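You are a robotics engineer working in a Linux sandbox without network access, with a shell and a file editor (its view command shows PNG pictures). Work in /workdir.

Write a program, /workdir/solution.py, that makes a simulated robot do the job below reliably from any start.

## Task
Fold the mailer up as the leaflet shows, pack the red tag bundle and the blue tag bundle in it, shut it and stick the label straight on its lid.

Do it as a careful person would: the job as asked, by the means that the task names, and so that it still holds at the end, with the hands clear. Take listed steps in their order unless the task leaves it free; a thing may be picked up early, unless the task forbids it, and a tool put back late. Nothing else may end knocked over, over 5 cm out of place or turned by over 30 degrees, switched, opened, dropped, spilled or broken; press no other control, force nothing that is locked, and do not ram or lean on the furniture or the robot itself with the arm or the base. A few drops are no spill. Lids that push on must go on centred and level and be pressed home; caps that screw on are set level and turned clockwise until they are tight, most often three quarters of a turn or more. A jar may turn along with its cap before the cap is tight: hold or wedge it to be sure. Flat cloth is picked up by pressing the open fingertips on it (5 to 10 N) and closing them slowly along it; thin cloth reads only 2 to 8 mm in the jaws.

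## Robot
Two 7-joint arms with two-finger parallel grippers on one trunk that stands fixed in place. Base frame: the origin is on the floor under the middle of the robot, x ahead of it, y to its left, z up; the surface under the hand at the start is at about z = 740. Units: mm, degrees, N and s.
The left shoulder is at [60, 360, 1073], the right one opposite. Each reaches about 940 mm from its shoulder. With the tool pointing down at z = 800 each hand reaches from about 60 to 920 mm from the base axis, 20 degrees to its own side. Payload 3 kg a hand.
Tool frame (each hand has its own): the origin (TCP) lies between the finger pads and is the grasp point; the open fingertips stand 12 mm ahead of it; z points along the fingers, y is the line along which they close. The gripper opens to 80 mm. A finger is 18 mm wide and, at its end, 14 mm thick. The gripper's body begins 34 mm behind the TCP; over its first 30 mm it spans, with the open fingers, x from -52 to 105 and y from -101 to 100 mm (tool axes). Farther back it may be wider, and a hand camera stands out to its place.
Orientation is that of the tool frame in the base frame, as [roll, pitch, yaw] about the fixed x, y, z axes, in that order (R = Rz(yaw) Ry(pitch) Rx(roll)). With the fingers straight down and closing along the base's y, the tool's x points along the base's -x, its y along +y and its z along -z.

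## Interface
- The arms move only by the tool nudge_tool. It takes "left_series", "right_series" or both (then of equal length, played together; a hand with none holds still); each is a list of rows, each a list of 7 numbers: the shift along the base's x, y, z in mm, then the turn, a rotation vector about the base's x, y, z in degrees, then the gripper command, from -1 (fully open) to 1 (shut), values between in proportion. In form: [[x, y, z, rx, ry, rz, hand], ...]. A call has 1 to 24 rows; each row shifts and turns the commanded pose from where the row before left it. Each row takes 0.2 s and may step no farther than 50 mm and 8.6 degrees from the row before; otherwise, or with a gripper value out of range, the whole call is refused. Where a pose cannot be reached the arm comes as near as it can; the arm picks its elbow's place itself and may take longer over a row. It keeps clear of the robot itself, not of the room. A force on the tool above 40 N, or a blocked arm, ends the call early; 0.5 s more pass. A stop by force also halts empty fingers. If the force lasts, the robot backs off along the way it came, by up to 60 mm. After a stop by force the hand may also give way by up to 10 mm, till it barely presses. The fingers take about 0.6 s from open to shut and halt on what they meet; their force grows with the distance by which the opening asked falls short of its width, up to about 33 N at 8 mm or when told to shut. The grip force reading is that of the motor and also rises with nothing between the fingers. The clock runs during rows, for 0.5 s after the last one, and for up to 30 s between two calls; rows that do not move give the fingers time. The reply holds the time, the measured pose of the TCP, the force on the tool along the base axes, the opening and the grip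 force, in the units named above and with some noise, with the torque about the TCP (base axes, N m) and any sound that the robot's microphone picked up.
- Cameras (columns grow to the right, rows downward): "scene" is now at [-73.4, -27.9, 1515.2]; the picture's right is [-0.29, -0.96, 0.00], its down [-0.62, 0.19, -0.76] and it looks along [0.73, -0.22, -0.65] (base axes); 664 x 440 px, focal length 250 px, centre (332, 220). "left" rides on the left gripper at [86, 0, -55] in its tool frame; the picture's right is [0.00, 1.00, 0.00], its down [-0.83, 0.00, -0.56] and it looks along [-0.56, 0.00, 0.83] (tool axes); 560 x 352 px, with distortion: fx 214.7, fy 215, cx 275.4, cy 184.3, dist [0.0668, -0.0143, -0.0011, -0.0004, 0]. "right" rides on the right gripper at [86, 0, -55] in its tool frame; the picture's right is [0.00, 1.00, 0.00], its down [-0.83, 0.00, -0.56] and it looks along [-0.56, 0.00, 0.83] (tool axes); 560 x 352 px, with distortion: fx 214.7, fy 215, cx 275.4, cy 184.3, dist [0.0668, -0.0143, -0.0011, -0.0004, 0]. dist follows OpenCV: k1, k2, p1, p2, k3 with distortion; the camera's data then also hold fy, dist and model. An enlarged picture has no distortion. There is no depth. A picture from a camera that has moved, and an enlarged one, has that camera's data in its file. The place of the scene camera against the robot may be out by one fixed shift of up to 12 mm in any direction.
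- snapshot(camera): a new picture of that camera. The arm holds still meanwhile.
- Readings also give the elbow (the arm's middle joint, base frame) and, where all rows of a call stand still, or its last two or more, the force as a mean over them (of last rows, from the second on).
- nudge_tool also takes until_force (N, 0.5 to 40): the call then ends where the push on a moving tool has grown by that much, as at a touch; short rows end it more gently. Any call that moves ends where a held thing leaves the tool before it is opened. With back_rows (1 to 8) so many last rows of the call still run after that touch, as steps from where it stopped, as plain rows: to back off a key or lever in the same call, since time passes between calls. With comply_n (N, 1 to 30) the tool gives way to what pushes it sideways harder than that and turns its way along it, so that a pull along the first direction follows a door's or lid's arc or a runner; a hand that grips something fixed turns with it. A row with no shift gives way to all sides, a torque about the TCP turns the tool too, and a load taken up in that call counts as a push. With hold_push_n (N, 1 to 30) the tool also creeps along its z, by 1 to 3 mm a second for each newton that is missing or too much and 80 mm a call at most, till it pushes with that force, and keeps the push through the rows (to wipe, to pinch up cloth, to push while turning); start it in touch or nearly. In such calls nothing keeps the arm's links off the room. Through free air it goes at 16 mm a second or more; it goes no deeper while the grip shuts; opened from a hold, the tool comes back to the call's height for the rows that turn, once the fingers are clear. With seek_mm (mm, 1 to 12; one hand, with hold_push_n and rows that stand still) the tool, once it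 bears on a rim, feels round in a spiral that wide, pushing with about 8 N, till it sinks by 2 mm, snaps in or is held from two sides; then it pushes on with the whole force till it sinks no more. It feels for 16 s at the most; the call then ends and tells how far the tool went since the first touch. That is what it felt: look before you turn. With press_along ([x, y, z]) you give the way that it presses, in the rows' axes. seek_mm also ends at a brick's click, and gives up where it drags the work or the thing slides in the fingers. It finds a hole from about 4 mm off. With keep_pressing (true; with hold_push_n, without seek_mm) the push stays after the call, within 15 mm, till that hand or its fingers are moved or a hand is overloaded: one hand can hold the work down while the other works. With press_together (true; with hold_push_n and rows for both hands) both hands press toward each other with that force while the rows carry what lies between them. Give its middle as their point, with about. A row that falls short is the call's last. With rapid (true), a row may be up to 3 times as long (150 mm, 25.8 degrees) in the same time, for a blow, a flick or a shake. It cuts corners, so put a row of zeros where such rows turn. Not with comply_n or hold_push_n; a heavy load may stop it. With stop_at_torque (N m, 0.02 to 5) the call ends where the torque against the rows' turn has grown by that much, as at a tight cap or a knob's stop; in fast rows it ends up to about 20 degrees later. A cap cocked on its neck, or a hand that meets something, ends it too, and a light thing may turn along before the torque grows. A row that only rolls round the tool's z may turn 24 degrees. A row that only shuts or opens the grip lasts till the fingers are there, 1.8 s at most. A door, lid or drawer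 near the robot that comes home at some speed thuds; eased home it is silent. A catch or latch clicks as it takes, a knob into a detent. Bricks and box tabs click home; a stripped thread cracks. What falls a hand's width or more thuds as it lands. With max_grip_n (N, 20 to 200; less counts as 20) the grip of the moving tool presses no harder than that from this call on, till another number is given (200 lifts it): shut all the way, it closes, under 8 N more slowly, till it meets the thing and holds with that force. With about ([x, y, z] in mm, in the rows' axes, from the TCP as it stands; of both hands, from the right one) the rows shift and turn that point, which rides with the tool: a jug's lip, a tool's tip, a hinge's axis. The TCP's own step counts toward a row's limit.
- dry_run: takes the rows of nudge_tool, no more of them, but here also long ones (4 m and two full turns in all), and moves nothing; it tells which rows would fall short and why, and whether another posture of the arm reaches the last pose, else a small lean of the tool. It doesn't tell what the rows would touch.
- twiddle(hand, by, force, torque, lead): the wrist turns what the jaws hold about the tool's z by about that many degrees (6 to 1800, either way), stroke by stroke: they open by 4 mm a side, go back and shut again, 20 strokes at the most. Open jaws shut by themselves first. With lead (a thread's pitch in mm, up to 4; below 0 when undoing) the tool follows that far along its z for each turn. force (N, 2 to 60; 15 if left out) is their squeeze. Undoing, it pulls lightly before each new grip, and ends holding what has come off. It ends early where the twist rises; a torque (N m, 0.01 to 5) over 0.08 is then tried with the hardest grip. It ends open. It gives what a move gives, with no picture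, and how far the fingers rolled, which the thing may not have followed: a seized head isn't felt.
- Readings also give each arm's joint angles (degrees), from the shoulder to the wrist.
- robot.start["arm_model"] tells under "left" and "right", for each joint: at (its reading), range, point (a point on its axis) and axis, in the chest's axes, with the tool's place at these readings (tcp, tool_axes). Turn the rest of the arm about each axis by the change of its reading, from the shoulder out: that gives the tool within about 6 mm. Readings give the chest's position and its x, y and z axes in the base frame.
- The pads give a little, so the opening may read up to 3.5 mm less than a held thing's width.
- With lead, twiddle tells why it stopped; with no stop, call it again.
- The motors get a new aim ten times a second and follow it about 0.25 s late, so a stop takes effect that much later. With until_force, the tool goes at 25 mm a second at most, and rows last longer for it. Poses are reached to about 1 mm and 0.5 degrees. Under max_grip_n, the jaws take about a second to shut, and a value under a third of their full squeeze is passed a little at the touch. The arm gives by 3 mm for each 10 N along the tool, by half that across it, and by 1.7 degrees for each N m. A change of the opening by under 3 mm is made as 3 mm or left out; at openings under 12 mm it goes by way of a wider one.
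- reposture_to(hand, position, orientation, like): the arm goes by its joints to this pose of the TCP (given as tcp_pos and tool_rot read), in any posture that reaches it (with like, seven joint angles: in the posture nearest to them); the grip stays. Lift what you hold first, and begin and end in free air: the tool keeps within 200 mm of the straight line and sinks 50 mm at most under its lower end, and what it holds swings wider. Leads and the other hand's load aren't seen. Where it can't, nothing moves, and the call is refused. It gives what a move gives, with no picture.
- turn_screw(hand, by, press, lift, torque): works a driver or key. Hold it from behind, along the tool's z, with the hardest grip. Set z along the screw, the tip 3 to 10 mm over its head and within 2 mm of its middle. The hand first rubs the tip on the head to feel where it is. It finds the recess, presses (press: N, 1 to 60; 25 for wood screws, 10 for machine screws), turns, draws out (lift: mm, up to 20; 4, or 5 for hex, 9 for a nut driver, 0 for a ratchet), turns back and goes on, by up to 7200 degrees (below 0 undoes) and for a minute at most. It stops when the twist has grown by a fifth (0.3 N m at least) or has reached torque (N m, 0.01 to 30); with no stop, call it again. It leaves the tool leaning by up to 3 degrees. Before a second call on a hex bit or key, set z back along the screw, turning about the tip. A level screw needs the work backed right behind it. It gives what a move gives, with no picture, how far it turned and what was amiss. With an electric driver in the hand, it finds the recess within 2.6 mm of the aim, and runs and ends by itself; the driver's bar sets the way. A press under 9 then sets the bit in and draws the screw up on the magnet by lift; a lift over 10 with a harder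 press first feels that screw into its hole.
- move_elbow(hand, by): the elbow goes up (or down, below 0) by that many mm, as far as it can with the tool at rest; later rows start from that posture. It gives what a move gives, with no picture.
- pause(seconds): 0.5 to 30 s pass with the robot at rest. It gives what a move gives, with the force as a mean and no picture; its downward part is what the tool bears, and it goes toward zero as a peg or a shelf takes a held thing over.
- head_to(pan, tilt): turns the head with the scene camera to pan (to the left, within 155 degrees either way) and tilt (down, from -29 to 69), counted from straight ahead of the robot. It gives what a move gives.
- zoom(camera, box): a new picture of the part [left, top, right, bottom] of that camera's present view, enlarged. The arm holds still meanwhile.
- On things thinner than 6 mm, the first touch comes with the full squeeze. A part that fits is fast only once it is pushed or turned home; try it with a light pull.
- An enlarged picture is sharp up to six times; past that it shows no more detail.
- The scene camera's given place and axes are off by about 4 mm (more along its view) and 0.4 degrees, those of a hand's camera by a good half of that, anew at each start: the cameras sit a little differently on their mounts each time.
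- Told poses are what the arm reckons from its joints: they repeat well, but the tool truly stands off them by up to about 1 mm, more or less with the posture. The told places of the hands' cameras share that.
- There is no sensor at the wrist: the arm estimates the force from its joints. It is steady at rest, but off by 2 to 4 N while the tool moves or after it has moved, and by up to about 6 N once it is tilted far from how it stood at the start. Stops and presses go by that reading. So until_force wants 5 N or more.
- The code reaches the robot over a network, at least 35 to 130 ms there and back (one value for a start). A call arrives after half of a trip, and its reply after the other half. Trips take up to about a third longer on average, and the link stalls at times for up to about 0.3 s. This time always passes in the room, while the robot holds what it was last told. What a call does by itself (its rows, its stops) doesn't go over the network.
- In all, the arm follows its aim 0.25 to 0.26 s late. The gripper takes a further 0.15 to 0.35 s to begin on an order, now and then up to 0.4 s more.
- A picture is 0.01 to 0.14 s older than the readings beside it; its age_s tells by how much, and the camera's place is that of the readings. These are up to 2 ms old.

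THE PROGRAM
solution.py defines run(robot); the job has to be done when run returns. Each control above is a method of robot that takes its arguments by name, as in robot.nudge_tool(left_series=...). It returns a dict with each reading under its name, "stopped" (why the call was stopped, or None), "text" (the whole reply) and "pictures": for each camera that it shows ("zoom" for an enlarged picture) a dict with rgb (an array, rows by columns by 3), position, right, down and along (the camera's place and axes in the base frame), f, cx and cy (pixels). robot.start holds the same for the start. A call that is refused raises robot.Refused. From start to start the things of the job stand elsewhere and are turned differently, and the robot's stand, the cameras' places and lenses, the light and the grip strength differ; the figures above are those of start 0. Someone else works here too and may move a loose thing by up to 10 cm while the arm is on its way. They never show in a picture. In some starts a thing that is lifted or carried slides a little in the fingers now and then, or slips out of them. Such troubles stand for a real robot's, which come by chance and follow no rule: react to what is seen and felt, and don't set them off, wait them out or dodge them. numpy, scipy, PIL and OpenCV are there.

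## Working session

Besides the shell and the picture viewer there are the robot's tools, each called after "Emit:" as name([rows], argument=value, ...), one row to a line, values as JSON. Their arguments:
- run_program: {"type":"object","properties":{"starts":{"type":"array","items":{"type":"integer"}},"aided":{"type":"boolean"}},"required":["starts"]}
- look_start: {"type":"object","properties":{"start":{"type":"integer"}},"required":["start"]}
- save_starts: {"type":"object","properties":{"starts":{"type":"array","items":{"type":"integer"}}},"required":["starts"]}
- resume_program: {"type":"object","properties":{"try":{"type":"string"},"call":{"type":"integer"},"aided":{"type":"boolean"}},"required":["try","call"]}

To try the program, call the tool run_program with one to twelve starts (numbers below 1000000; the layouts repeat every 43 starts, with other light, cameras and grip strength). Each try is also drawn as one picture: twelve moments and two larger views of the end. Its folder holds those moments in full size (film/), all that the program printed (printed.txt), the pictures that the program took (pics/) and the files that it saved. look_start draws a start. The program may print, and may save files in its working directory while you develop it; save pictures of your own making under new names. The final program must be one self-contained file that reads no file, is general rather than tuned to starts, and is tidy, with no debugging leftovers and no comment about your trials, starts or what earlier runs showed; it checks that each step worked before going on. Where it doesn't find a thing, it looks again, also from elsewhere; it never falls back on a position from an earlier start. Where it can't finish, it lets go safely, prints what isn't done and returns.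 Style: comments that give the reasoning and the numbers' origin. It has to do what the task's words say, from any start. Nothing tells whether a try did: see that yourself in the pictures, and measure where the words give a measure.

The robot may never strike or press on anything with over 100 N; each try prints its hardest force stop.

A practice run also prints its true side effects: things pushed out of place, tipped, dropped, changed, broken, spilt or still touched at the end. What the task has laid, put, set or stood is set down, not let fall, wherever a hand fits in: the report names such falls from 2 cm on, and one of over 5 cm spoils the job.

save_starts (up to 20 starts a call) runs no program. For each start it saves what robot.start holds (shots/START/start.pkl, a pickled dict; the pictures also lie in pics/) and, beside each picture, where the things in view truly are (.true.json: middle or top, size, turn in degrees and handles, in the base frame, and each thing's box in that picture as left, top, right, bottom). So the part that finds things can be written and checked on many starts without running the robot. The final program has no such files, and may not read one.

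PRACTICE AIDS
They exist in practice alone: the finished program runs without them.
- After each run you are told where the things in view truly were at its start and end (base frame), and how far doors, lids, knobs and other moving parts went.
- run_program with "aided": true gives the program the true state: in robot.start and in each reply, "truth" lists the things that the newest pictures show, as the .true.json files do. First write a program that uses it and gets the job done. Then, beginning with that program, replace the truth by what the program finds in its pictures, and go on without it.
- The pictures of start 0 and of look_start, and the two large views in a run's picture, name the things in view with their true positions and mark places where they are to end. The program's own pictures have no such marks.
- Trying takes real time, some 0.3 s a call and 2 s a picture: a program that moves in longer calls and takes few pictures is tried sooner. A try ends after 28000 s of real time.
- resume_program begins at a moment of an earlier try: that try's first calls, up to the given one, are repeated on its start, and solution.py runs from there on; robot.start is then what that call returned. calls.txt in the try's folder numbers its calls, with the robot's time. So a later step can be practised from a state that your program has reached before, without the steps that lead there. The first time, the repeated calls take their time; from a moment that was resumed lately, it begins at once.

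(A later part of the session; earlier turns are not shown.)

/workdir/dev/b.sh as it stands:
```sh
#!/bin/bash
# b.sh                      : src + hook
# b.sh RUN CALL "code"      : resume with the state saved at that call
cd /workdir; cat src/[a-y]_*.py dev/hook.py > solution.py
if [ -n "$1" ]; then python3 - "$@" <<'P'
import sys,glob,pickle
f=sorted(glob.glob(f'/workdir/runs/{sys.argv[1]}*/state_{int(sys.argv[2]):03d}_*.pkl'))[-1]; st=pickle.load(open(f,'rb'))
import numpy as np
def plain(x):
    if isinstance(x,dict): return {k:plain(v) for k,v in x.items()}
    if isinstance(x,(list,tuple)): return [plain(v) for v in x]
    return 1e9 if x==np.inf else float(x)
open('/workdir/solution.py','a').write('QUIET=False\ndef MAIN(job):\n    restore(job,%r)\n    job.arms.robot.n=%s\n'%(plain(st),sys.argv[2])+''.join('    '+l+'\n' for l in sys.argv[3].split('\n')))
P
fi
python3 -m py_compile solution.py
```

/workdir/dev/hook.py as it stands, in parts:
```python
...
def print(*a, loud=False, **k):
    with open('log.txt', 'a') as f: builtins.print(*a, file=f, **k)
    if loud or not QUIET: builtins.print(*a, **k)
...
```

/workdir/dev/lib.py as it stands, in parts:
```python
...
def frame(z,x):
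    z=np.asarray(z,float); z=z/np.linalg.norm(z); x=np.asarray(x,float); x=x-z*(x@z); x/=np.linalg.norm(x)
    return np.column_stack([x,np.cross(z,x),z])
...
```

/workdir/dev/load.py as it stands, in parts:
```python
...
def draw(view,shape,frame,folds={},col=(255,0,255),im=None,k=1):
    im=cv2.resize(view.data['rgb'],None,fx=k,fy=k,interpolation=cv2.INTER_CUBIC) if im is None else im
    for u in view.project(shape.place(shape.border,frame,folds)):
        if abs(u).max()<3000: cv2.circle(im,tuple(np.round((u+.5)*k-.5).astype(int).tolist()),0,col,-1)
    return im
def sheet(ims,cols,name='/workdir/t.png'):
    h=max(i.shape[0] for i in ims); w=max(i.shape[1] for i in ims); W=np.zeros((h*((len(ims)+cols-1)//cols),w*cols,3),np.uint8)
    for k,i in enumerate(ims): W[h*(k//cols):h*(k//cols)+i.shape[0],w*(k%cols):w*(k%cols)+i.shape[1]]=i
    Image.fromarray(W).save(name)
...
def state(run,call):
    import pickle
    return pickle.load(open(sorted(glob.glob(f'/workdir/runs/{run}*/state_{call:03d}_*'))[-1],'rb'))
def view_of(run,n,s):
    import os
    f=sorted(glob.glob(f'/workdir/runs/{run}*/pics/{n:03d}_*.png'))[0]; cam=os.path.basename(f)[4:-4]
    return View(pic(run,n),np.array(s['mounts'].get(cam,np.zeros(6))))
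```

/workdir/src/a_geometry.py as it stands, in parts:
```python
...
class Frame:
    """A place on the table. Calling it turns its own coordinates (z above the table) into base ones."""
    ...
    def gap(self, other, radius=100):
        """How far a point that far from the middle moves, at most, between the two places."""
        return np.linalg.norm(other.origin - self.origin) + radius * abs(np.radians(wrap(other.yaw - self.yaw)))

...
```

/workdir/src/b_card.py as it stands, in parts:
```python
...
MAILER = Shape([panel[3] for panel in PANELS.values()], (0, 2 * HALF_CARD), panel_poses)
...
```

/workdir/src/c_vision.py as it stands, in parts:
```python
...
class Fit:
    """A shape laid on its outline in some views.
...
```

Emit:
run_program(starts=[33,20,42,35,23,37], aided=true)

```text
start 33: the program ran to its end; ended at 735 s after 373 calls; force stops 0; side effects: none; picture: runs/156_start33/film.png
truly, at the start (base frame, mm): mailer middle [642.0, 30.0, 741.0], turned 157.0 degrees; red tag bundle middle [541.0, 202.0, 748.0], turned -155.0 degrees; mailer inside top [641.0, 26.0, 743.0], turned 157.0 degrees; blue tag bundle middle [670.0, 255.0, 748.0], turned 73.0 degrees; label middle [650.0, -345.0, 815.0], turned -120.0 degrees; label feeder middle [685.0, -365.0, 777.0], turned -120.0 degrees; head plate middle [590.0, 497.0, 758.0], turned 0.0 degrees; mailer tuck flap middle [547.0, -191.0, 741.0], turned to -0.0 degrees (shut 90.0, open 0.0); mailer left lid wing middle [667.0, -160.0, 741.0], turned to 0.0 degrees (shut 90.0, open 0.0); mailer lid middle [578.0, -120.0, 741.0], turned to -0.0 degrees (shut 90.0, open 0.0); plate rest middle [590.0, 536.0, 746.0], turned -90.0 degrees; mailer right front ear middle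 [575.0, 147.0, 741.0], turned to -0.0 degrees (shut 90.0, open 0.0); stripper plate middle [590.0, 575.0, 756.0], turned 0.0 degrees; mailer left back ear middle [710.0, -88.0, 741.0], turned to 0.0 degrees (shut 90.0, open 0.0); mailer back wall middle [610.0, -46.0, 741.0], turned to -0.0 degrees (shut 90.0, open 0.0); mailer right lid wing middle [488.0, -82.0, 741.0], turned to 0.0 degrees (shut 90.0, open 0.0)
truly, at the end (base frame, mm): mailer middle [597.0, -50.0, 741.0], turned -107.0 degrees; red tag bundle middle [591.0, -80.0, 751.0], turned 161.0 degrees; mailer inside top [601.0, -51.0, 743.0], turned -107.0 degrees; blue tag bundle middle [609.0, -23.0, 751.0], turned 163.0 degrees; label middle [591.0, -71.0, 798.0], turned -107.0 degrees; head plate middle [590.0, 496.0, 758.0], turned -1.0 degrees; plate rest middle [591.0, 536.0, 746.0], turned -90.0 degrees; stripper plate middle [591.0, 575.0, 756.0], turned 0.0 degrees; label feeder middle [685.0, -365.0, 777.0], turned -120.0 degrees; mailer right wall top middle [571.0, -131.0, 799.0], turned to 86.3 degrees (shut 90.0, open 0.0); mailer right outer wall middle [570.0, -134.0, 770.0], turned to 89.5 degrees (shut 90.0, open 0.0); mailer right front ear middle [542.0, -122.0, 769.0], turned to 89.5 degrees (shut 90.0, open 0.0); mailer right lid wing middle [574.0, -124.0, 775.0], turned to 88.9 degrees (shut 90.0, open 0.0); mailer right inner wall middle [572.0, -128.0, 771.0], turned to 93.0 degrees (shut 90.0, open 0.0); punch block middle [625.0, 670.0, 762.0], turned -90.0 degrees; mailer right back ear middle [600.0, -140.0, 768.0], turned to 89.5 degrees (shut 90.0, open 0.0)
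truly, parts that move: mailer tuck flap turns from 90 (shut) to 0 (open) degrees: -0 at the start, -16.9 to 112.9 on the way, 88 at the end; mailer left lid wing turns from 90 (shut) to 0 (open) degrees: 0 at the start, -2 to 158.5 on the way, 88.9 at the end; mailer lid turns from 90 (shut) to 0 (open) degrees: -0 at the start, -46.2 to 91.5 on the way, 91.5 at the end; mailer right front ear turns from 90 (shut) to 0 (open) degrees: -0 at the start, -58.8 to 146.6 on the way, 89.5 at the end; mailer left back ear turns from 90 (shut) to 0 (open) degrees: 0 at the start, -1.1 to 127.3 on the way, 89.5 at the end; mailer back wall turns from 90 (shut) to 0 (open) degrees: -0 at the start, -0 to 91.3 on the way, 91 at the end; mailer right lid wing turns from 90 (shut) to 0 (open) degrees: 0 at the start, -1.3 to 158.3 on the way, 88.9 at the end; mailer left outer wall turns from 90 (shut) to 0 (open) degrees: -0 at the start, -5.5 to 90.4 on the way, 89.5 at the end
   !289 ['stopped in row 14 (left hand): the force on the tool changed by as much as was asked; ']
END lid 91.5 label 21.8,0.6,0.5 [796.0, 800.0]

start 20: the program ran to its end; ended at 391 s after 203 calls; force stops 0; side effects: order box flap is still touched; order box left front ear is still touched; order box left dust is still touched; picture: runs/156_start20/film.png
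truly, at the start (base frame, mm): mailer middle [573.0, -86.0, 741.0], turned 36.0 degrees; red tag bundle middle [493.0, 199.0, 748.0], turned -7.0 degrees; mailer inside top [571.0, -83.0, 743.0], turned 36.0 degrees; blue tag bundle middle [580.0, 300.0, 748.0], turned -168.0 degrees; label middle [637.0, -421.0, 815.0], turned -64.0 degrees; mailer left inner wall middle [428.0, -193.0, 741.0], turned to 0.0 degrees (shut 90.0, open 0.0); mailer left front ear middle [534.0, -216.0, 741.0], turned to -0.0 degrees (shut 90.0, open 0.0); mailer left wall top middle [453.0, -174.0, 741.0], turned to 0.0 degrees (shut 90.0, open 0.0); mailer left outer wall middle [479.0, -156.0, 741.0], turned to -0.0 degrees (shut 90.0, open 0.0); mailer right lid wing middle [555.0, 104.0, 741.0], turned to 0.0 degrees (shut 90.0, open 0.0); mailer tuck flap middle [431.0, 108.0, 741.0], turned to -0.0 degrees (shut 90.0, open 0.0); mailer left back ear middle [438.0, -85.0, 741.0], turned to 0.0 degrees (shut 90.0, open 0.0); mailer front wall middle [622.0, -153.0, 741.0], turned to 0.0 degrees (shut 90.0, open 0.0); mailer lid middle [477.0, 45.0, 741.0], turned to -0.0 degrees (shut 90.0, open 0.0); head plate middle [590.0, 447.0, 758.0], turned 0.0 degrees; mailer right back ear middle [613.0, 43.0, 741.0], turned to 0.0 degrees (shut 90.0, open 0.0)
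truly, at the end (base frame, mm): mailer middle [617.0, -85.0, 768.0], turned -109.0 degrees; red tag bundle middle [445.0, 379.0, 748.0], turned -90.0 degrees; mailer inside top [621.0, -87.0, 768.0], turned -109.0 degrees; blue tag bundle middle [444.0, 488.0, 748.0], turned 90.0 degrees; label middle [637.0, -421.0, 815.0], turned -64.0 degrees; mailer left front ear middle [596.0, 37.0, 797.0], turned to -36.9 degrees (shut 90.0, open 0.0); mailer tuck flap middle [644.0, -72.0, 923.0], turned to -25.4 degrees (shut 90.0, open 0.0); mailer left wall top middle [667.0, 54.0, 756.0], turned to 0.8 degrees (shut 90.0, open 0.0); mailer left outer wall middle [656.0, 24.0, 756.0], turned to 8.3 degrees (shut 90.0, open 0.0); mailer left inner wall middle [679.0, 83.0, 757.0], turned to 1.0 degrees (shut 90.0, open 0.0); mailer right lid wing middle [634.0, -181.0, 867.0], turned to -1.2 degrees (shut 90.0, open 0.0); mailer lid middle [665.0, -89.0, 853.0], turned to 47.4 degrees (shut 90.0, open 0.0); mailer right wall top middle [606.0, -163.0, 834.0], turned to 87.6 degrees (shut 90.0, open 0.0); mailer left back ear middle [685.0, -10.0, 774.0], turned to 73.4 degrees (shut 90.0, open 0.0); mailer left lid wing middle [692.0, 3.0, 838.0], turned to 11.1 degrees (shut 90.0, open 0.0); mailer front wall middle [576.0, -65.0, 809.0], turned to 88.4 degrees (shut 90.0, open 0.0)
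truly, parts that move: mailer left inner wall turns from 90 (shut) to 0 (open) degrees: 0 at the start, 0 to 1.1 on the way, 1 at the end; mailer left front ear turns from 90 (shut) to 0 (open) degrees: -0 at the start, -58.5 to -0 on the way, -36.9 at the end; mailer left wall top turns from 90 (shut) to 0 (open) degrees: 0 at the start, 0 to 1 on the way, 0.8 at the end; mailer left outer wall turns from 90 (shut) to 0 (open) degrees: -0 at the start, -0 to 10.4 on the way, 8.3 at the end; mailer right lid wing turns from 90 (shut) to 0 (open) degrees: 0 at the start, -1.3 to 0 on the way, -1.2 at the end; mailer tuck flap turns from 90 (shut) to 0 (open) degrees: -0 at the start, -30 to 9.2 on the way, -25.4 at the end; mailer left back ear turns from 90 (shut) to 0 (open) degrees: 0 at the start, -1.3 to 130 on the way, 73.4 at the end; mailer front wall turns from 90 (shut) to 0 (open) degrees: 0 at the start, 0 to 157.3 on the way, 88.4 at the end
   !176 ['stopped in row 8 (right hand): the force on the tool changed by as much as was asked; ']
TROUBLE 200 the left hand has not got the front ear [('ears', 1230), ('front_ear', 1210), ('pinches', 995)]
left [-115.9  -54.1   40.2] [-0.1  0.2  1. ] 0.0 [ 60.  42. -31. 113.  38.  35.  75.]
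right [ 49.4  43.2 204.8] [-0.6 -2.5  3.7] 2.9 [ 24.  16.  -2. 122.  40.  29. -84.]

start 42: the program ran to its end; ended at 378 s after 200 calls; force stops 2, the hardest at 40 N; side effects: none; picture: runs/156_start42/film.png
truly, at the start (base frame, mm): mailer middle [466.0, -177.0, 741.0], turned -30.0 degrees; red tag bundle middle [552.0, 198.0, 748.0], turned -15.0 degrees; mailer inside top [468.0, -173.0, 743.0], turned -30.0 degrees; blue tag bundle middle [406.0, 190.0, 748.0], turned -63.0 degrees; label middle [420.0, -399.0, 815.0], turned -106.0 degrees; label feeder middle [459.0, -410.0, 777.0], turned -106.0 degrees; mailer front wall middle [425.0, -247.0, 741.0], turned to 0.0 degrees (shut 90.0, open 0.0); mailer right front ear middle [519.0, -301.0, 741.0], turned to -0.0 degrees (shut 90.0, open 0.0); mailer right outer wall middle [567.0, -236.0, 741.0], turned to -0.0 degrees (shut 90.0, open 0.0); mailer right wall top middle [595.0, -252.0, 741.0], turned to 0.0 degrees (shut 90.0, open 0.0); mailer left front ear middle [331.0, -192.0, 741.0], turned to -0.0 degrees (shut 90.0, open 0.0); mailer tuck flap middle [588.0, 31.0, 741.0], turned to -0.0 degrees (shut 90.0, open 0.0); mailer right inner wall middle [622.0, -268.0, 741.0], turned to 0.0 degrees (shut 90.0, open 0.0); mailer back wall middle [508.0, -105.0, 741.0], turned to -0.0 degrees (shut 90.0, open 0.0); mailer left outer wall middle [365.0, -117.0, 741.0], turned to -0.0 degrees (shut 90.0, open 0.0); mailer right back ear middle [601.0, -161.0, 741.0], turned to 0.0 degrees (shut 90.0, open 0.0)
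truly, at the end (base frame, mm): mailer middle [588.0, -51.0, 741.0], turned -108.0 degrees; red tag bundle middle [704.0, 418.0, 748.0], turned 0.0 degrees; mailer inside top [592.0, -52.0, 743.0], turned -108.0 degrees; blue tag bundle middle [707.0, 340.0, 748.0], turned 0.0 degrees; label middle [420.0, -399.0, 815.0], turned -106.0 degrees; mailer right lid wing middle [611.0, -161.0, 852.0], turned to -1.4 degrees (shut 90.0, open 0.0); mailer tuck flap middle [640.0, -68.0, 928.0], turned to 1.4 degrees (shut 90.0, open 0.0); mailer right wall top middle [562.0, -132.0, 799.0], turned to 88.8 degrees (shut 90.0, open 0.0); mailer lid middle [641.0, -68.0, 851.0], turned to 1.3 degrees (shut 90.0, open 0.0); mailer right outer wall middle [561.0, -135.0, 770.0], turned to 89.5 degrees (shut 90.0, open 0.0); mailer right inner wall middle [563.0, -128.0, 771.0], turned to 90.5 degrees (shut 90.0, open 0.0); mailer right front ear middle [532.0, -122.0, 769.0], turned to 89.4 degrees (shut 90.0, open 0.0); mailer right back ear middle [591.0, -141.0, 769.0], turned to 89.5 degrees (shut 90.0, open 0.0); head plate middle [540.0, 497.0, 758.0], turned 0.0 degrees; plate rest middle [540.0, 536.0, 746.0], turned -90.0 degrees; stripper plate middle [540.0, 575.0, 756.0], turned 0.0 degrees
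truly, parts that move: mailer front wall turns from 90 (shut) to 0 (open) degrees: 0 at the start, 0 to 157.4 on the way, 88.2 at the end; mailer right front ear turns from 90 (shut) to 0 (open) degrees: -0 at the start, -58.6 to 147.4 on the way, 89.4 at the end; mailer right outer wall turns from 90 (shut) to 0 (open) degrees: -0 at the start, -5.1 to 90.4 on the way, 89.5 at the end; mailer right wall top turns from 90 (shut) to 0 (open) degrees: 0 at the start, -2.2 to 95.8 on the way, 88.8 at the end; mailer left front ear turns from 90 (shut) to 0 (open) degrees: -0 at the start, -58.6 to -0 on the way, -27.2 at the end; mailer tuck flap turns from 90 (shut) to 0 (open) degrees: -0 at the start, -14.9 to 8.7 on the way, 1.4 at the end; mailer right inner wall turns from 90 (shut) to 0 (open) degrees: 0 at the start, -1.8 to 111.1 on the way, 90.5 at the end; mailer back wall turns from 90 (shut) to 0 (open) degrees: -0 at the start, -0 to 89 on the way, 88.8 at the end
   !155 ['stopped in row 9 (right hand): the force on the tool passed its limit at 40 N (the rea']
   !160 ['stopped in row 8 (right hand): the force on the tool passed its limit at 40 N (the rea']
TROUBLE 197 the right hand does not get hold of the tuck flap [('change_sides', 1364), ('take_tuck', 1353)]
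left [-455.6 -275.7  290.3] [-1.   0.3  0.2] 39.9 [-17. -18.   2. 145.   1.  54. -16.]
right [180.7  -0.1 290.4] [-0.3  3.4  0.6] 55.4 [  1.  -7.  15. 133.   2.  53. -57.]

start 35: the program ran to its end; ended at 788 s after 401 calls; force stops 1, the hardest at 40 N; side effects: order label is still touched; picture: runs/156_start35/film.png
truly, at the start (base frame, mm): mailer middle [684.0, -133.0, 741.0], turned 6.0 degrees; red tag bundle middle [765.0, 275.0, 748.0], turned 85.0 degrees; mailer inside top [684.0, -129.0, 743.0], turned 6.0 degrees; blue tag bundle middle [541.0, 167.0, 748.0], turned -75.0 degrees; label middle [618.0, -477.0, 815.0], turned -61.0 degrees; mailer left front ear middle [584.0, -225.0, 741.0], turned to -0.0 degrees (shut 90.0, open 0.0); mailer left inner wall middle [505.0, -151.0, 741.0], turned to 0.0 degrees (shut 90.0, open 0.0); mailer left wall top middle [536.0, -148.0, 741.0], turned to 0.0 degrees (shut 90.0, open 0.0); mailer left outer wall middle [568.0, -145.0, 741.0], turned to -0.0 degrees (shut 90.0, open 0.0); mailer front wall middle [692.0, -215.0, 741.0], turned to 0.0 degrees (shut 90.0, open 0.0); label feeder middle [654.0, -457.0, 777.0], turned -61.0 degrees; mailer left back ear middle [568.0, -63.0, 741.0], turned to 0.0 degrees (shut 90.0, open 0.0); mailer left lid wing middle [571.0, 20.0, 741.0], turned to 0.0 degrees (shut 90.0, open 0.0); mailer tuck flap middle [660.0, 106.0, 741.0], turned to -0.0 degrees (shut 90.0, open 0.0); mailer lid middle [668.0, 30.0, 741.0], turned to -0.0 degrees (shut 90.0, open 0.0); mailer back wall middle [676.0, -51.0, 741.0], turned to -0.0 degrees (shut 90.0, open 0.0)
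truly, at the end (base frame, mm): mailer middle [591.0, -52.0, 741.0], turned -108.0 degrees; red tag bundle middle [586.0, -83.0, 751.0], turned 162.0 degrees; blue tag bundle middle [605.0, -28.0, 751.0], turned -18.0 degrees; label middle [617.0, -476.0, 869.0], turned -62.0 degrees; label feeder middle [655.0, -456.0, 777.0], turned -61.0 degrees; hole punch middle [585.0, 620.0, 770.0], turned -90.0 degrees; head plate middle [640.0, 447.0, 758.0], turned 0.0 degrees; stripper plate middle [640.0, 525.0, 756.0], turned 0.0 degrees; hole punch middle [630.0, 620.0, 770.0], turned -90.0 degrees; plate rest middle [640.0, 486.0, 746.0], turned -90.0 degrees; hole punch middle [675.0, 620.0, 770.0], turned -90.0 degrees; punch block middle [675.0, 620.0, 762.0], turned -90.0 degrees; mailer right wall top middle [565.0, -133.0, 799.0], turned to 86.9 degrees (shut 90.0, open 0.0); stop pin middle [720.0, 620.0, 788.0], turned -90.0 degrees; mailer right outer wall middle [564.0, -136.0, 770.0], turned to 89.5 degrees (shut 90.0, open 0.0); mailer right lid wing middle [568.0, -126.0, 775.0], turned to 88.9 degrees (shut 90.0, open 0.0)
truly, parts that move: mailer left front ear turns from 90 (shut) to 0 (open) degrees: -0 at the start, -71.2 to 151.8 on the way, 89.5 at the end; mailer left inner wall turns from 90 (shut) to 0 (open) degrees: 0 at the start, -3.1 to 100.7 on the way, 90.3 at the end; mailer left wall top turns from 90 (shut) to 0 (open) degrees: 0 at the start, -3.6 to 99.4 on the way, 89 at the end; mailer left outer wall turns from 90 (shut) to 0 (open) degrees: -0 at the start, -7.3 to 90.5 on the way, 89.5 at the end; mailer front wall turns from 90 (shut) to 0 (open) degrees: 0 at the start, 0 to 160.7 on the way, 89.4 at the end; mailer left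 back ear turns from 90 (shut) to 0 (open) degrees: 0 at the start, -1.2 to 134.9 on the way, 89.5 at the end; mailer left lid wing turns from 90 (shut) to 0 (open) degrees: 0 at the start, -1.3 to 157.4 on the way, 89 at the end; mailer tuck flap turns from 90 (shut) to 0 (open) degrees: -0 at the start, -14.9 to 115 on the way, 88.1 at the end
   !387 ['stopped in row 3 (right hand): the force on the tool passed its limit at 40 N (the rea']
TROUBLE 392 the right arm finds no way to its next place [('bring_label', 1569), ('swing_to', 627)]
left [-461.5 -275.9  290.1] [-1.1  1.5 -1.3] 75.7 [-18. -18.   3. 145.   1.  54. -16.]
right [415.9 136.3 163.3] [ 2.6  6.4 -7. ] 0.2 [ -9.  13.  -1. 131. 129.  12. 112.]

start 23: the program ran to its end; ended at 681 s after 334 calls; force stops 1, the hardest at 40 N; side effects: order label is still touched; picture: runs/156_start23/film.png
truly, at the start (base frame, mm): mailer middle [581.0, -50.0, 741.0], turned -130.0 degrees; red tag bundle middle [550.0, 184.0, 748.0], turned 43.0 degrees; mailer inside top [584.0, -53.0, 743.0], turned -130.0 degrees; blue tag bundle middle [762.0, 236.0, 748.0], turned 78.0 degrees; label middle [595.0, -436.0, 815.0], turned -70.0 degrees; label feeder middle [633.0, -423.0, 777.0], turned -70.0 degrees; mailer right lid wing middle [643.0, -231.0, 741.0], turned to 0.0 degrees (shut 90.0, open 0.0); mailer right back ear middle [573.0, -186.0, 741.0], turned to 0.0 degrees (shut 90.0, open 0.0); mailer lid middle [706.0, -156.0, 741.0], turned to -0.0 degrees (shut 90.0, open 0.0); mailer right inner wall middle [464.0, -188.0, 741.0], turned to 0.0 degrees (shut 90.0, open 0.0); mailer tuck flap middle [765.0, -205.0, 741.0], turned to -0.0 degrees (shut 90.0, open 0.0);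 mailer right wall top middle [485.0, -164.0, 741.0], turned to 0.0 degrees (shut 90.0, open 0.0); mailer left front ear middle [588.0, 85.0, 741.0], turned to -0.0 degrees (shut 90.0, open 0.0); mailer right outer wall middle [505.0, -140.0, 741.0], turned to -0.0 degrees (shut 90.0, open 0.0); mailer left inner wall middle [697.0, 88.0, 741.0], turned to 0.0 degrees (shut 90.0, open 0.0); mailer back wall middle [644.0, -103.0, 741.0], turned to -0.0 degrees (shut 90.0, open 0.0)
truly, at the end (base frame, mm): mailer middle [587.0, -53.0, 741.0], turned -111.0 degrees; red tag bundle middle [581.0, -83.0, 751.0], turned 157.0 degrees; mailer inside top [591.0, -55.0, 743.0], turned -111.0 degrees; blue tag bundle middle [603.0, -27.0, 751.0], turned 159.0 degrees; label middle [594.0, -437.0, 871.0], turned -70.0 degrees; label feeder middle [633.0, -423.0, 777.0], turned -70.0 degrees; head plate middle [640.0, 497.0, 758.0], turned 0.0 degrees; mailer right wall top middle [557.0, -133.0, 799.0], turned to 88.5 degrees (shut 90.0, open 0.0); mailer right back ear middle [584.0, -143.0, 768.0], turned to 89.5 degrees (shut 90.0, open 0.0); plate rest middle [640.0, 536.0, 746.0], turned -90.0 degrees; stripper plate middle [640.0, 575.0, 756.0], turned 0.0 degrees; mailer right outer wall middle [555.0, -136.0, 770.0], turned to 89.5 degrees (shut 90.0, open 0.0); hole punch middle [585.0, 670.0, 770.0], turned -90.0 degrees; mailer right inner wall middle [558.0, -129.0, 771.0], turned to 90.7 degrees (shut 90.0, open 0.0); mailer right lid wing middle [560.0, -126.0, 775.0], turned to 88.9 degrees (shut 90.0, open 0.0); mailer right front ear middle [528.0, -122.0, 769.0], turned to 89.5 degrees (shut 90.0, open 0.0)
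truly, parts that move: mailer right lid wing turns from 90 (shut) to 0 (open) degrees: 0 at the start, -1.3 to 156.5 on the way, 88.9 at the end; mailer right back ear turns from 90 (shut) to 0 (open) degrees: 0 at the start, -7.7 to 130.7 on the way, 89.5 at the end; mailer lid turns from 90 (shut) to 0 (open) degrees: -0 at the start, -46.3 to 91.5 on the way, 91.5 at the end; mailer right inner wall turns from 90 (shut) to 0 (open) degrees: 0 at the start, -1.9 to 99.8 on the way, 90.7 at the end; mailer tuck flap turns from 90 (shut) to 0 (open) degrees: -0 at the start, -15.5 to 118.1 on the way, 88.1 at the end; mailer right wall top turns from 90 (shut) to 0 (open) degrees: 0 at the start, -2.3 to 98 on the way, 88.5 at the end; mailer left front ear turns from 90 (shut) to 0 (open) degrees: -0 at the start, -60.7 to 149.3 on the way, 89.5 at the end; mailer right outer wall turns from 90 (shut) to 0 (open) degrees: -0 at the start, -5.4 to 90.4 on the way, 89.5 at the end
TROUBLE 325 the right arm finds no way to its next place [('bring_label', 1569), ('swing_to', 627)]
left [-445.  -300.5  289.8] [-1.1 -1.9  0.5] 75.9 [-18. -18.   2. 145.   1.  54. -16.]
right [373.3 124.8 164.7] [ 2.3  1.4 -2.7] 0.5 [ 43.  15. -47. 135. 152.  10. 108.]

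start 37: the program ran to its end; ended at 652 s after 311 calls; force stops 1, the hardest at 40 N; side effects: order label is still touched; picture: runs/156_start37/film.png
truly, at the start (base frame, mm): mailer middle [568.0, -24.0, 741.0], turned -107.0 degrees; red tag bundle middle [760.0, 146.0, 748.0], turned -170.0 degrees; mailer inside top [572.0, -25.0, 743.0], turned -107.0 degrees; blue tag bundle middle [622.0, 377.0, 748.0], turned -140.0 degrees; label middle [598.0, -354.0, 815.0], turned -58.0 degrees; label feeder middle [632.0, -332.0, 777.0], turned -58.0 degrees; mailer left inner wall middle [622.0, 148.0, 741.0], turned to 0.0 degrees (shut 90.0, open 0.0); mailer left wall top middle [612.0, 118.0, 741.0], turned to 0.0 degrees (shut 90.0, open 0.0); mailer left front ear middle [523.0, 104.0, 741.0], turned to -0.0 degrees (shut 90.0, open 0.0); mailer left outer wall middle [603.0, 88.0, 741.0], turned to -0.0 degrees (shut 90.0, open 0.0); mailer right back ear middle [614.0, -152.0, 741.0], turned to 0.0 degrees (shut 90.0, open 0.0); mailer right inner wall middle [515.0, -196.0, 741.0], turned to 0.0 degrees (shut 90.0, open 0.0); mailer right lid wing middle [696.0, -166.0, 741.0], turned to 0.0 degrees (shut 90.0, open 0.0); mailer right wall top middle [524.0, -166.0, 741.0], turned to 0.0 degrees (shut 90.0, open 0.0); mailer right outer wall middle [534.0, -136.0, 741.0], turned to -0.0 degrees (shut 90.0, open 0.0); mailer left back ear middle [678.0, 56.0, 741.0], turned to 0.0 degrees (shut 90.0, open 0.0)
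truly, at the end (base frame, mm): mailer middle [601.0, -57.0, 741.0], turned -108.0 degrees; red tag bundle middle [597.0, -86.0, 751.0], turned 161.0 degrees; mailer inside top [605.0, -58.0, 743.0], turned -108.0 degrees; blue tag bundle middle [615.0, -31.0, 751.0], turned 161.0 degrees; label middle [595.0, -356.0, 872.0], turned -58.0 degrees; label feeder middle [632.0, -332.0, 777.0], turned -58.0 degrees; mailer right wall top middle [574.0, -138.0, 799.0], turned to 89.5 degrees (shut 90.0, open 0.0); mailer right back ear middle [602.0, -147.0, 768.0], turned to 89.5 degrees (shut 90.0, open 0.0); mailer right outer wall middle [573.0, -141.0, 770.0], turned to 89.5 degrees (shut 90.0, open 0.0); mailer right inner wall middle [575.0, -134.0, 771.0], turned to 89.7 degrees (shut 90.0, open 0.0); mailer right lid wing middle [577.0, -131.0, 776.0], turned to 88.9 degrees (shut 90.0, open 0.0); mailer right front ear middle [545.0, -128.0, 769.0], turned to 89.5 degrees (shut 90.0, open 0.0); head plate middle [640.0, 497.0, 758.0], turned 0.0 degrees; mailer lid middle [602.0, -57.0, 796.0], turned to 91.5 degrees (shut 90.0, open 0.0); mailer back wall middle [652.0, -74.0, 770.0], turned to 90.8 degrees (shut 90.0, open 0.0); plate rest middle [640.0, 536.0, 746.0], turned -90.0 degrees
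truly, parts that move: mailer left inner wall turns from 90 (shut) to 0 (open) degrees: 0 at the start, -2.9 to 99.3 on the way, 89 at the end; mailer left wall top turns from 90 (shut) to 0 (open) degrees: 0 at the start, -3.4 to 99.5 on the way, 90.2 at the end; mailer left front ear turns from 90 (shut) to 0 (open) degrees: -0 at the start, -68.8 to 158.6 on the way, 89.5 at the end; mailer left outer wall turns from 90 (shut) to 0 (open) degrees: -0 at the start, -6.9 to 90.5 on the way, 89.5 at the end; mailer right back ear turns from 90 (shut) to 0 (open) degrees: 0 at the start, -9.1 to 132.6 on the way, 89.5 at the end; mailer right inner wall turns from 90 (shut) to 0 (open) degrees: 0 at the start, -2.1 to 102.3 on the way, 89.7 at the end; mailer right lid wing turns from 90 (shut) to 0 (open) degrees: 0 at the start, -1.4 to 153 on the way, 88.9 at the end; mailer right wall top turns from 90 (shut) to 0 (open) degrees: 0 at the start, -2.6 to 93.4 on the way, 89.5 at the end
   !264 ['stopped in row 14 (left hand): the force on the tool changed by as much as was asked; ']
   !299 ['stopped in row 7 (right hand): the force on the tool passed its limit at 40 N (the rea']
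TROUBLE 302 the right arm finds no way to its next place [('bring_label', 1569), ('swing_to', 627)]
left [-460.1 -292.7  290. ] [ 1.   0.5 -0.1] 76.0 [-18. -18.   2. 145.   1.  54. -16.]
right [303.8  72.3 166.2] [2.1 1.3 0.1] 0.4 [ 46.  12. -42. 136. 151.  10. 104.]
```

```bash
cd /workdir; for s in 35 23 37; do echo == $s; tail -9 runs/156_start$s/log.txt | cut -c1-200; done; echo == 20; tail -22 runs/156_start20/log.txt | cut -c1-200; echo == 42; tail -32 runs/156_start42/log.txt | cut -c1-200
```

```text
== 35
  384 find_label -1.0,-1.0,-0.3
   !387 ['stopped in row 3 (right hand): the force on the tool passed its limit at 40 N (the rea']
392 take_label q [ -9.  13.  -1. 131. 129.  12. 112.]
TROUBLE 392 the right arm finds no way to its next place [('bring_label', 1569), ('swing_to', 627)]
left [-461.5 -275.9  290.1] [-1.1  1.5 -1.3] 75.7 [-18. -18.   3. 145.   1.  54. -16.]
right [415.9 136.3 163.3] [ 2.6  6.4 -7. ] 0.2 [ -9.  13.  -1. 131. 129.  12. 112.]
ROW=90 RWT=87
RLW=89 ROW=90 RWT=87
RLW=89 ROW=90 RWT=87
== 23
314 shut 90
  318 find_label -1.0,-1.5,0.2
325 take_label q [ 43.  15. -47. 135. 152.  10. 108.]
TROUBLE 325 the right arm finds no way to its next place [('bring_label', 1569), ('swing_to', 627)]
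left [-445.  -300.5  289.8] [-1.1 -1.9  0.5] 75.9 [-18. -18.   2. 145.   1.  54. -16.]
right [373.3 124.8 164.7] [ 2.3  1.4 -2.7] 0.5 [ 43.  15. -47. 135. 152.  10. 108.]
RBE=90 RFE=90 RIW=91 RLW=89 ROW=90 RWT=88
RBE=90 RFE=90 RIW=91 RLW=89 ROW=90 RWT=88
RBE=90 RFE=90 RIW=91 RLW=89 ROW=90 RWT=88
== 37
  294 find_label -1.5,0.3,-0.2
   !299 ['stopped in row 7 (right hand): the force on the tool passed its limit at 40 N (the rea']
302 take_label q [ 46.  12. -42. 136. 151.  10. 104.]
TROUBLE 302 the right arm finds no way to its next place [('bring_label', 1569), ('swing_to', 627)]
left [-460.1 -292.7  290. ] [ 1.   0.5 -0.1] 76.0 [-18. -18.   2. 145.   1.  54. -16.]
right [303.8  72.3 166.2] [2.1 1.3 0.1] 0.4 [ 46.  12. -42. 136. 151.  10. 104.]
BW=91 L=92 RBE=90 RFE=90 RIW=90 RLW=89 ROW=90 RWT=90
BW=91 L=92 RBE=90 RFE=90 RIW=90 RLW=89 ROW=90 RWT=90
BW=91 L=92 RBE=90 RFE=90 RIW=90 RLW=89 ROW=90 RWT=90
== 20
  154 measure r err 1.4,-1.8,0.0 n274 b0.00 RBE~73 RFE~81 | BW=88 L=5 RBE=74 RFE=83
154 ears r [-0.5 -2.3 -0.7]
161 lift_flap r
  163 measure r err 0.2,-0.6,-0.2 n210 b0.00 RO~45 | BW=89 L=5 RBE=84 RFE=83 ROW=44
163 raise_side r [-1.1 -5.1 -0.6]
169 roll_side r
  TAB r 10.2 z28.8 e-0.2 F [ 0.6 -0.2 -0.4] w11.0 O89.8 T70.4 I107.5 tab79.9 b89.7 f85.9 l4.3
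  TAB r 0.0 z29.1 e0.1 F [ 3.1 -1.4  0.7] w9.1 O90.1 T68.4 I111.6 tab82.1 b90.6 f85.8 l3.9
   !176 ['stopped in row 8 (right hand): the force on the tool changed by as much as was asked; ']
   !177 ['heard: click, click']
179 lock_side r
  185 measure r err 0.5,-1.1,0.0 n230 b0.00  | BW=91 FW=88 L=3 RBE=90 RFE=90 RIW=88 ROW=90 RWT=91 TF=-4
  188 unmoved r True
189 take_tuck r
189 change_sides
  191 measure l err -0.5,-2.1,0.4 n204 b0.00  | LFE=-28 L=4 RBE=90 RWT=91 TF=-3
TROUBLE 200 the left hand has not got the front ear [('ears', 1230), ('front_ear', 1210), ('pinches', 995)]
left [-115.9  -54.1   40.2] [-0.1  0.2  1. ] 0.0 [ 60.  42. -31. 113.  38.  35.  75.]
right [ 49.4  43.2 204.8] [-0.6 -2.5  3.7] 2.9 [ 24.  16.  -2. 122.  40.  29. -84.]
FW=88 LBE=73 LFE=-37 LLW=11 LOW=8 L=47 RWT=88 TF=-25
FW=88 LBE=73 LFE=-37 LLW=11 LOW=8 L=47 RWT=88 TF=-25
FW=88 LBE=73 LFE=-37 LLW=11 LOW=8 L=47 RWT=88 TF=-25
== 42
  112 measure r err 2.0,-0.5,0.0 n231 b0.00 RFE~-27 LFE~-27 | BW=70 L=7 RFE=-27 TF=5
119 renew_hold l
120 back_wall
  122 measure r err 1.3,-0.6,0.2 n258 b0.00  | BW=89 RFE=-27
  137 measure r err 1.3,-0.6,0.2 n282 b0.00 RBE~75 RFE~83 | BW=86 RBE=78 RFE=82
137 ears r [0.8 6.2 0.5]
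144 lift_flap r
  146 measure r err 0.6,-0.1,0.0 n210 b0.00 RO~44 | BW=87 L=3 RBE=82 RFE=82 ROW=43
146 raise_side r [0.3 5.5 0.5]
152 roll_side r
  TAB r 10.2 z29.5 e0.5 F [-1.9 -0.7  1.6] w10.9 O89.8 T70.4 I107.6 tab80.0 b86.3 f85.6 l3.4
   !155 ['stopped in row 9 (right hand): the force on the tool passed its limit at 40 N (the rea']
  TAB r 0.0 z28.8 e-0.2 F [-1.3 -1.4  0.5] w9.2 O90.0 T68.9 I111.1 tab82.0 b86.2 f85.6 l3.8
   !160 ['stopped in row 8 (right hand): the force on the tool passed its limit at 40 N (the rea']
   !161 ['heard: click, click', 'stopped in row 10 (right hand): the force on the tool changed by as much as was asked;']
164 lock_side r
  170 measure r err 0.9,-0.6,0.1 n167 b0.00  | BW=89 FW=88 RBE=90 RFE=89 RIW=90 ROW=90 RWT=89
  173 unmoved r False
  178 measure r err 2.0,-0.0,0.3 n256 b0.00  | BW=89 FW=88 RBE=90 RFE=89 RIW=90 ROW=90 RWT=89
179 put_back
  182 unmoved r False
  187 measure r err 1.9,-0.2,0.3 n253 b0.00  | BW=89 FW=88 RBE=90 RFE=89 RIW=90 ROW=90 RWT=89
188 put_back
  191 unmoved r False
  196 measure r err 2.0,-0.1,0.3 n253 b0.00  | BW=89 FW=88 RBE=90 RFE=89 RIW=90 ROW=90 RWT=89
197 put_back
TROUBLE 197 the right hand does not get hold of the tuck flap [('change_sides', 1364), ('take_tuck', 1353)]
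left [-455.6 -275.7  290.3] [-1.   0.3  0.2] 39.9 [-17. -18.   2. 145.   1.  54. -16.]
right [180.7  -0.1 290.4] [-0.3  3.4  0.6] 55.4 [  1.  -7.  15. 133.   2.  53. -57.]
RBE=90 RFE=89 RIW=90 ROW=90 RWT=89
RBE=90 RFE=89 RIW=90 ROW=90 RWT=89
RBE=90 RFE=89 RIW=90 ROW=90 RWT=89
```

```bash
cd /workdir; ls runs/156_start37/film | head -20; tail -22 runs/156_start37/calls.txt; cat runs/156_start37/printed.txt | tail; ls runs/156_start37/pics | tail -12; cat dev/mont.py
```

```text
00_0s.png
01_23s.png
02_64s.png
03_88s.png
04_113s.png
05_165s.png
06_208s.png
07_294s.png
08_368s.png
09_457s.png
10_629s.png
11_652s.png
284 613.0 s nudge_tool
285 613.9 s nudge_tool
286 616.6 s nudge_tool
287 618.1 s nudge_tool
288 621.0 s reposture_to
289 623.0 s nudge_tool
290 623.2 s snapshot
291 625.7 s reposture_to
292 628.9 s nudge_tool
293 629.1 s snapshot
294 632.2 s reposture_to
295 636.9 s reposture_to
296 637.0 s snapshot
297 638.3 s nudge_tool
298 641.6 s nudge_tool
299 643.5 s nudge_tool
300 645.5 s nudge_tool
301 648.5 s nudge_tool
302 649.8 s nudge_tool
303 650.8 s snapshot
304 651.2 s snapshot
305 651.5 s snapshot
   !264 ['stopped in row 14 (left hand): the force on the tool changed by as much as was asked; ']
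   !299 ['stopped in row 7 (right hand): the force on the tool passed its limit at 40 N (the rea']
TROUBLE 302 the right arm finds no way to its next place [('bring_label', 1569), ('swing_to', 627)]
left [-460.1 -292.7  290. ] [ 1.   0.5 -0.1] 76.0 [-18. -18.   2. 145.   1.  54. -16.]
right [303.8  72.3 166.2] [2.1 1.3 0.1] 0.4 [ 46.  12. -42. 136. 151.  10. 104.]
336_right.json
336_right.png
340_right.json
340_right.png
343_right.json
343_right.png
356_scene.json
356_scene.png
357_left.json
357_left.png
358_right.json
358_right.png
import sys,glob,os
from PIL import Image,ImageDraw
# mont.py run cols scale names...
run=sorted(glob.glob(f'/workdir/runs/{sys.argv[1]}*'))[-1]; cols=int(sys.argv[2]); sc=float(sys.argv[3])
names=sys.argv[4:]
fs=[]
for n in names: fs+=sorted(glob.glob(f'{run}/p_{n}.png'))
ims=[Image.open(f) for f in fs]
w=int(max(i.width for i in ims)*sc); h=int(max(i.height for i in ims)*sc)
W=Image.new('RGB',(w*cols,h*((len(ims)+cols-1)//cols)))
for k,(i,f) in enumerate(zip(ims,fs)):
    i=i.resize((int(i.width*sc),int(i.height*sc)),Image.LANCZOS); ImageDraw.Draw(i).text((4,2),os.path.basename(f)[2:-4],fill=(255,255,0)); W.paste(i,(w*(k%cols),h*(k//cols)))
W.save('/workdir/t.png')
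```

```bash
cd /workdir; python3 - <<'E'
from PIL import Image
import glob
fs=['runs/156_start37/p_end_scene.png','runs/156_start37/p_end_right.png','runs/156_start20/p_end_scene.png','runs/156_start20/p_end_left.png']
W=Image.new('RGB',(1328,880))
for k,f in enumerate(fs): W.paste(Image.open(f),(664*(k%2),440*(k//2)))
W.save('t.png')
E
ls runs/156_start42/pics | tail -24 | grep png | tr '\n' ' '; ls runs/156_start20/pics | tail -14 | grep png| tr '\n' ' '; tail -16 runs/156_start20/calls.txt
```

```text
188_right.png 193_right.png 206_right.png 209_right.png 214_right.png 219_right.png 224_right.png 228_right.png 234_right.png 236_scene.png 237_left.png 238_right.png 210_right.png 221_right.png 224_right.png 227_left.png 239_scene.png 240_left.png 241_right.png 188 357.6 s snapshot
189 361.1 s nudge_tool
190 363.5 s nudge_tool
191 363.7 s snapshot
192 366.8 s reposture_to
193 368.3 s nudge_tool
194 369.5 s nudge_tool
195 375.0 s nudge_tool
196 376.3 s nudge_tool
197 380.9 s pause
198 383.8 s nudge_tool
199 387.8 s nudge_tool
200 390.3 s nudge_tool
201 390.4 s snapshot
202 390.7 s snapshot
203 391.0 s snapshot
```

View /workdir/t.png

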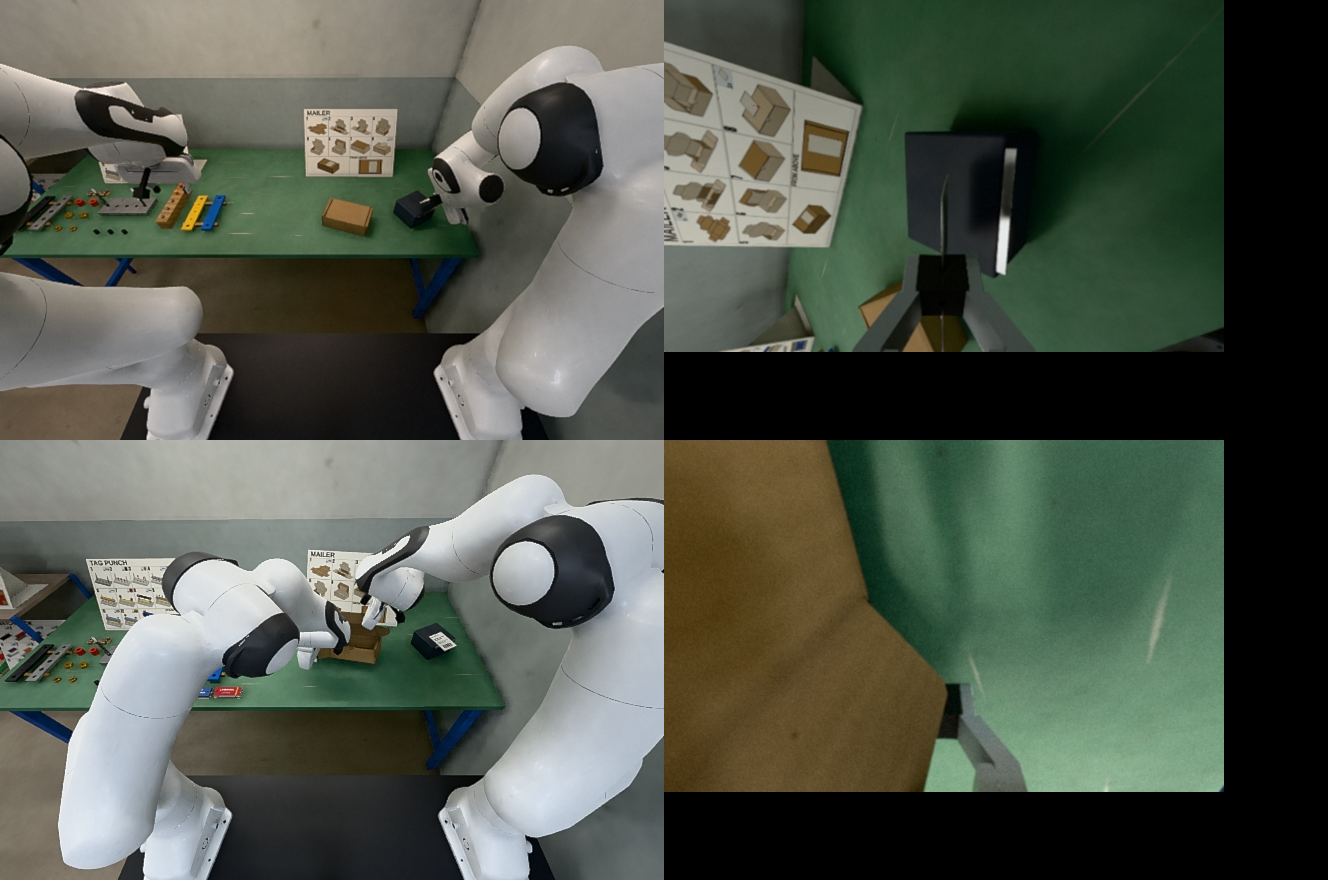

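```bash
cd /workdir; cat > /tmp/a.py <<'E'
exec(open('/workdir/dev/load.py').read())
ims=[]
for run,call,ns in (('156_start42',170,(209,219,228)),('156_start20',185,(224,))):
    s=state(run,call); box=Frame(*s['box']); print(s['folds'])
    for n in ns:
        v=view_of(run,n,s); f=Fit([v],MAILER,box,s['folds']); print(n,f.support,f.bare,f.frame,box,f.frame.gap(box))
        im=draw(v,MAILER,box,s['folds']); im=draw(v,MAILER,f.frame,s['folds'],(0,255,255),im); ims.append(im)
sheet(ims,2)
E
python3 /tmp/a.py; dev/b.sh 156_start20 191 "trace_all(job,('left','right'))
job.back_ear('left'); job.front_ear('left')"
```

```text
{'front': np.float64(88.17132490440007), 'back': np.float64(87.01636183537148), 'lid': np.float64(3.7892509019047744), 'tuck': np.float64(0.7465276605895511), 'right front ear': np.float64(90.0), 'left front ear': np.float64(-26.191156926599028), 'right back ear': np.float64(90.0), 'right outer': np.float64(89.94527980436041), 'right top': np.float64(90.0), 'right inner': np.float64(90.0)}
209 168 0.08680374 (588.8, -46.5) turned -107.7 (588.9, -50.3) turned -108.1 4.485542027532443
219 182 0.1020694 (588.8, -46.6) turned -107.6 (588.9, -50.3) turned -108.1 4.519608997834617
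228 195 0.062125053 (588.8, -47.6) turned -107.8 (588.9, -50.3) turned -108.1 3.2282938650866146
{'front': np.float64(88.29893423571775), 'back': np.float64(88.99108487622979), 'lid': np.float64(6.107217310602389), 'tuck': np.float64(0.7257509825376872), 'right front ear': np.float64(90.0), 'left front ear': np.float64(-26.887302581975618), 'right back ear': np.float64(90.0), 'right outer': np.float64(89.78045103099153), 'right top': np.float64(90.0), 'right inner': np.float64(90.0)}
224 234 0.027564064 (593.6, -49.3) turned -108.1 (594.2, -50.9) turned -108.0 1.8364768044572237
```

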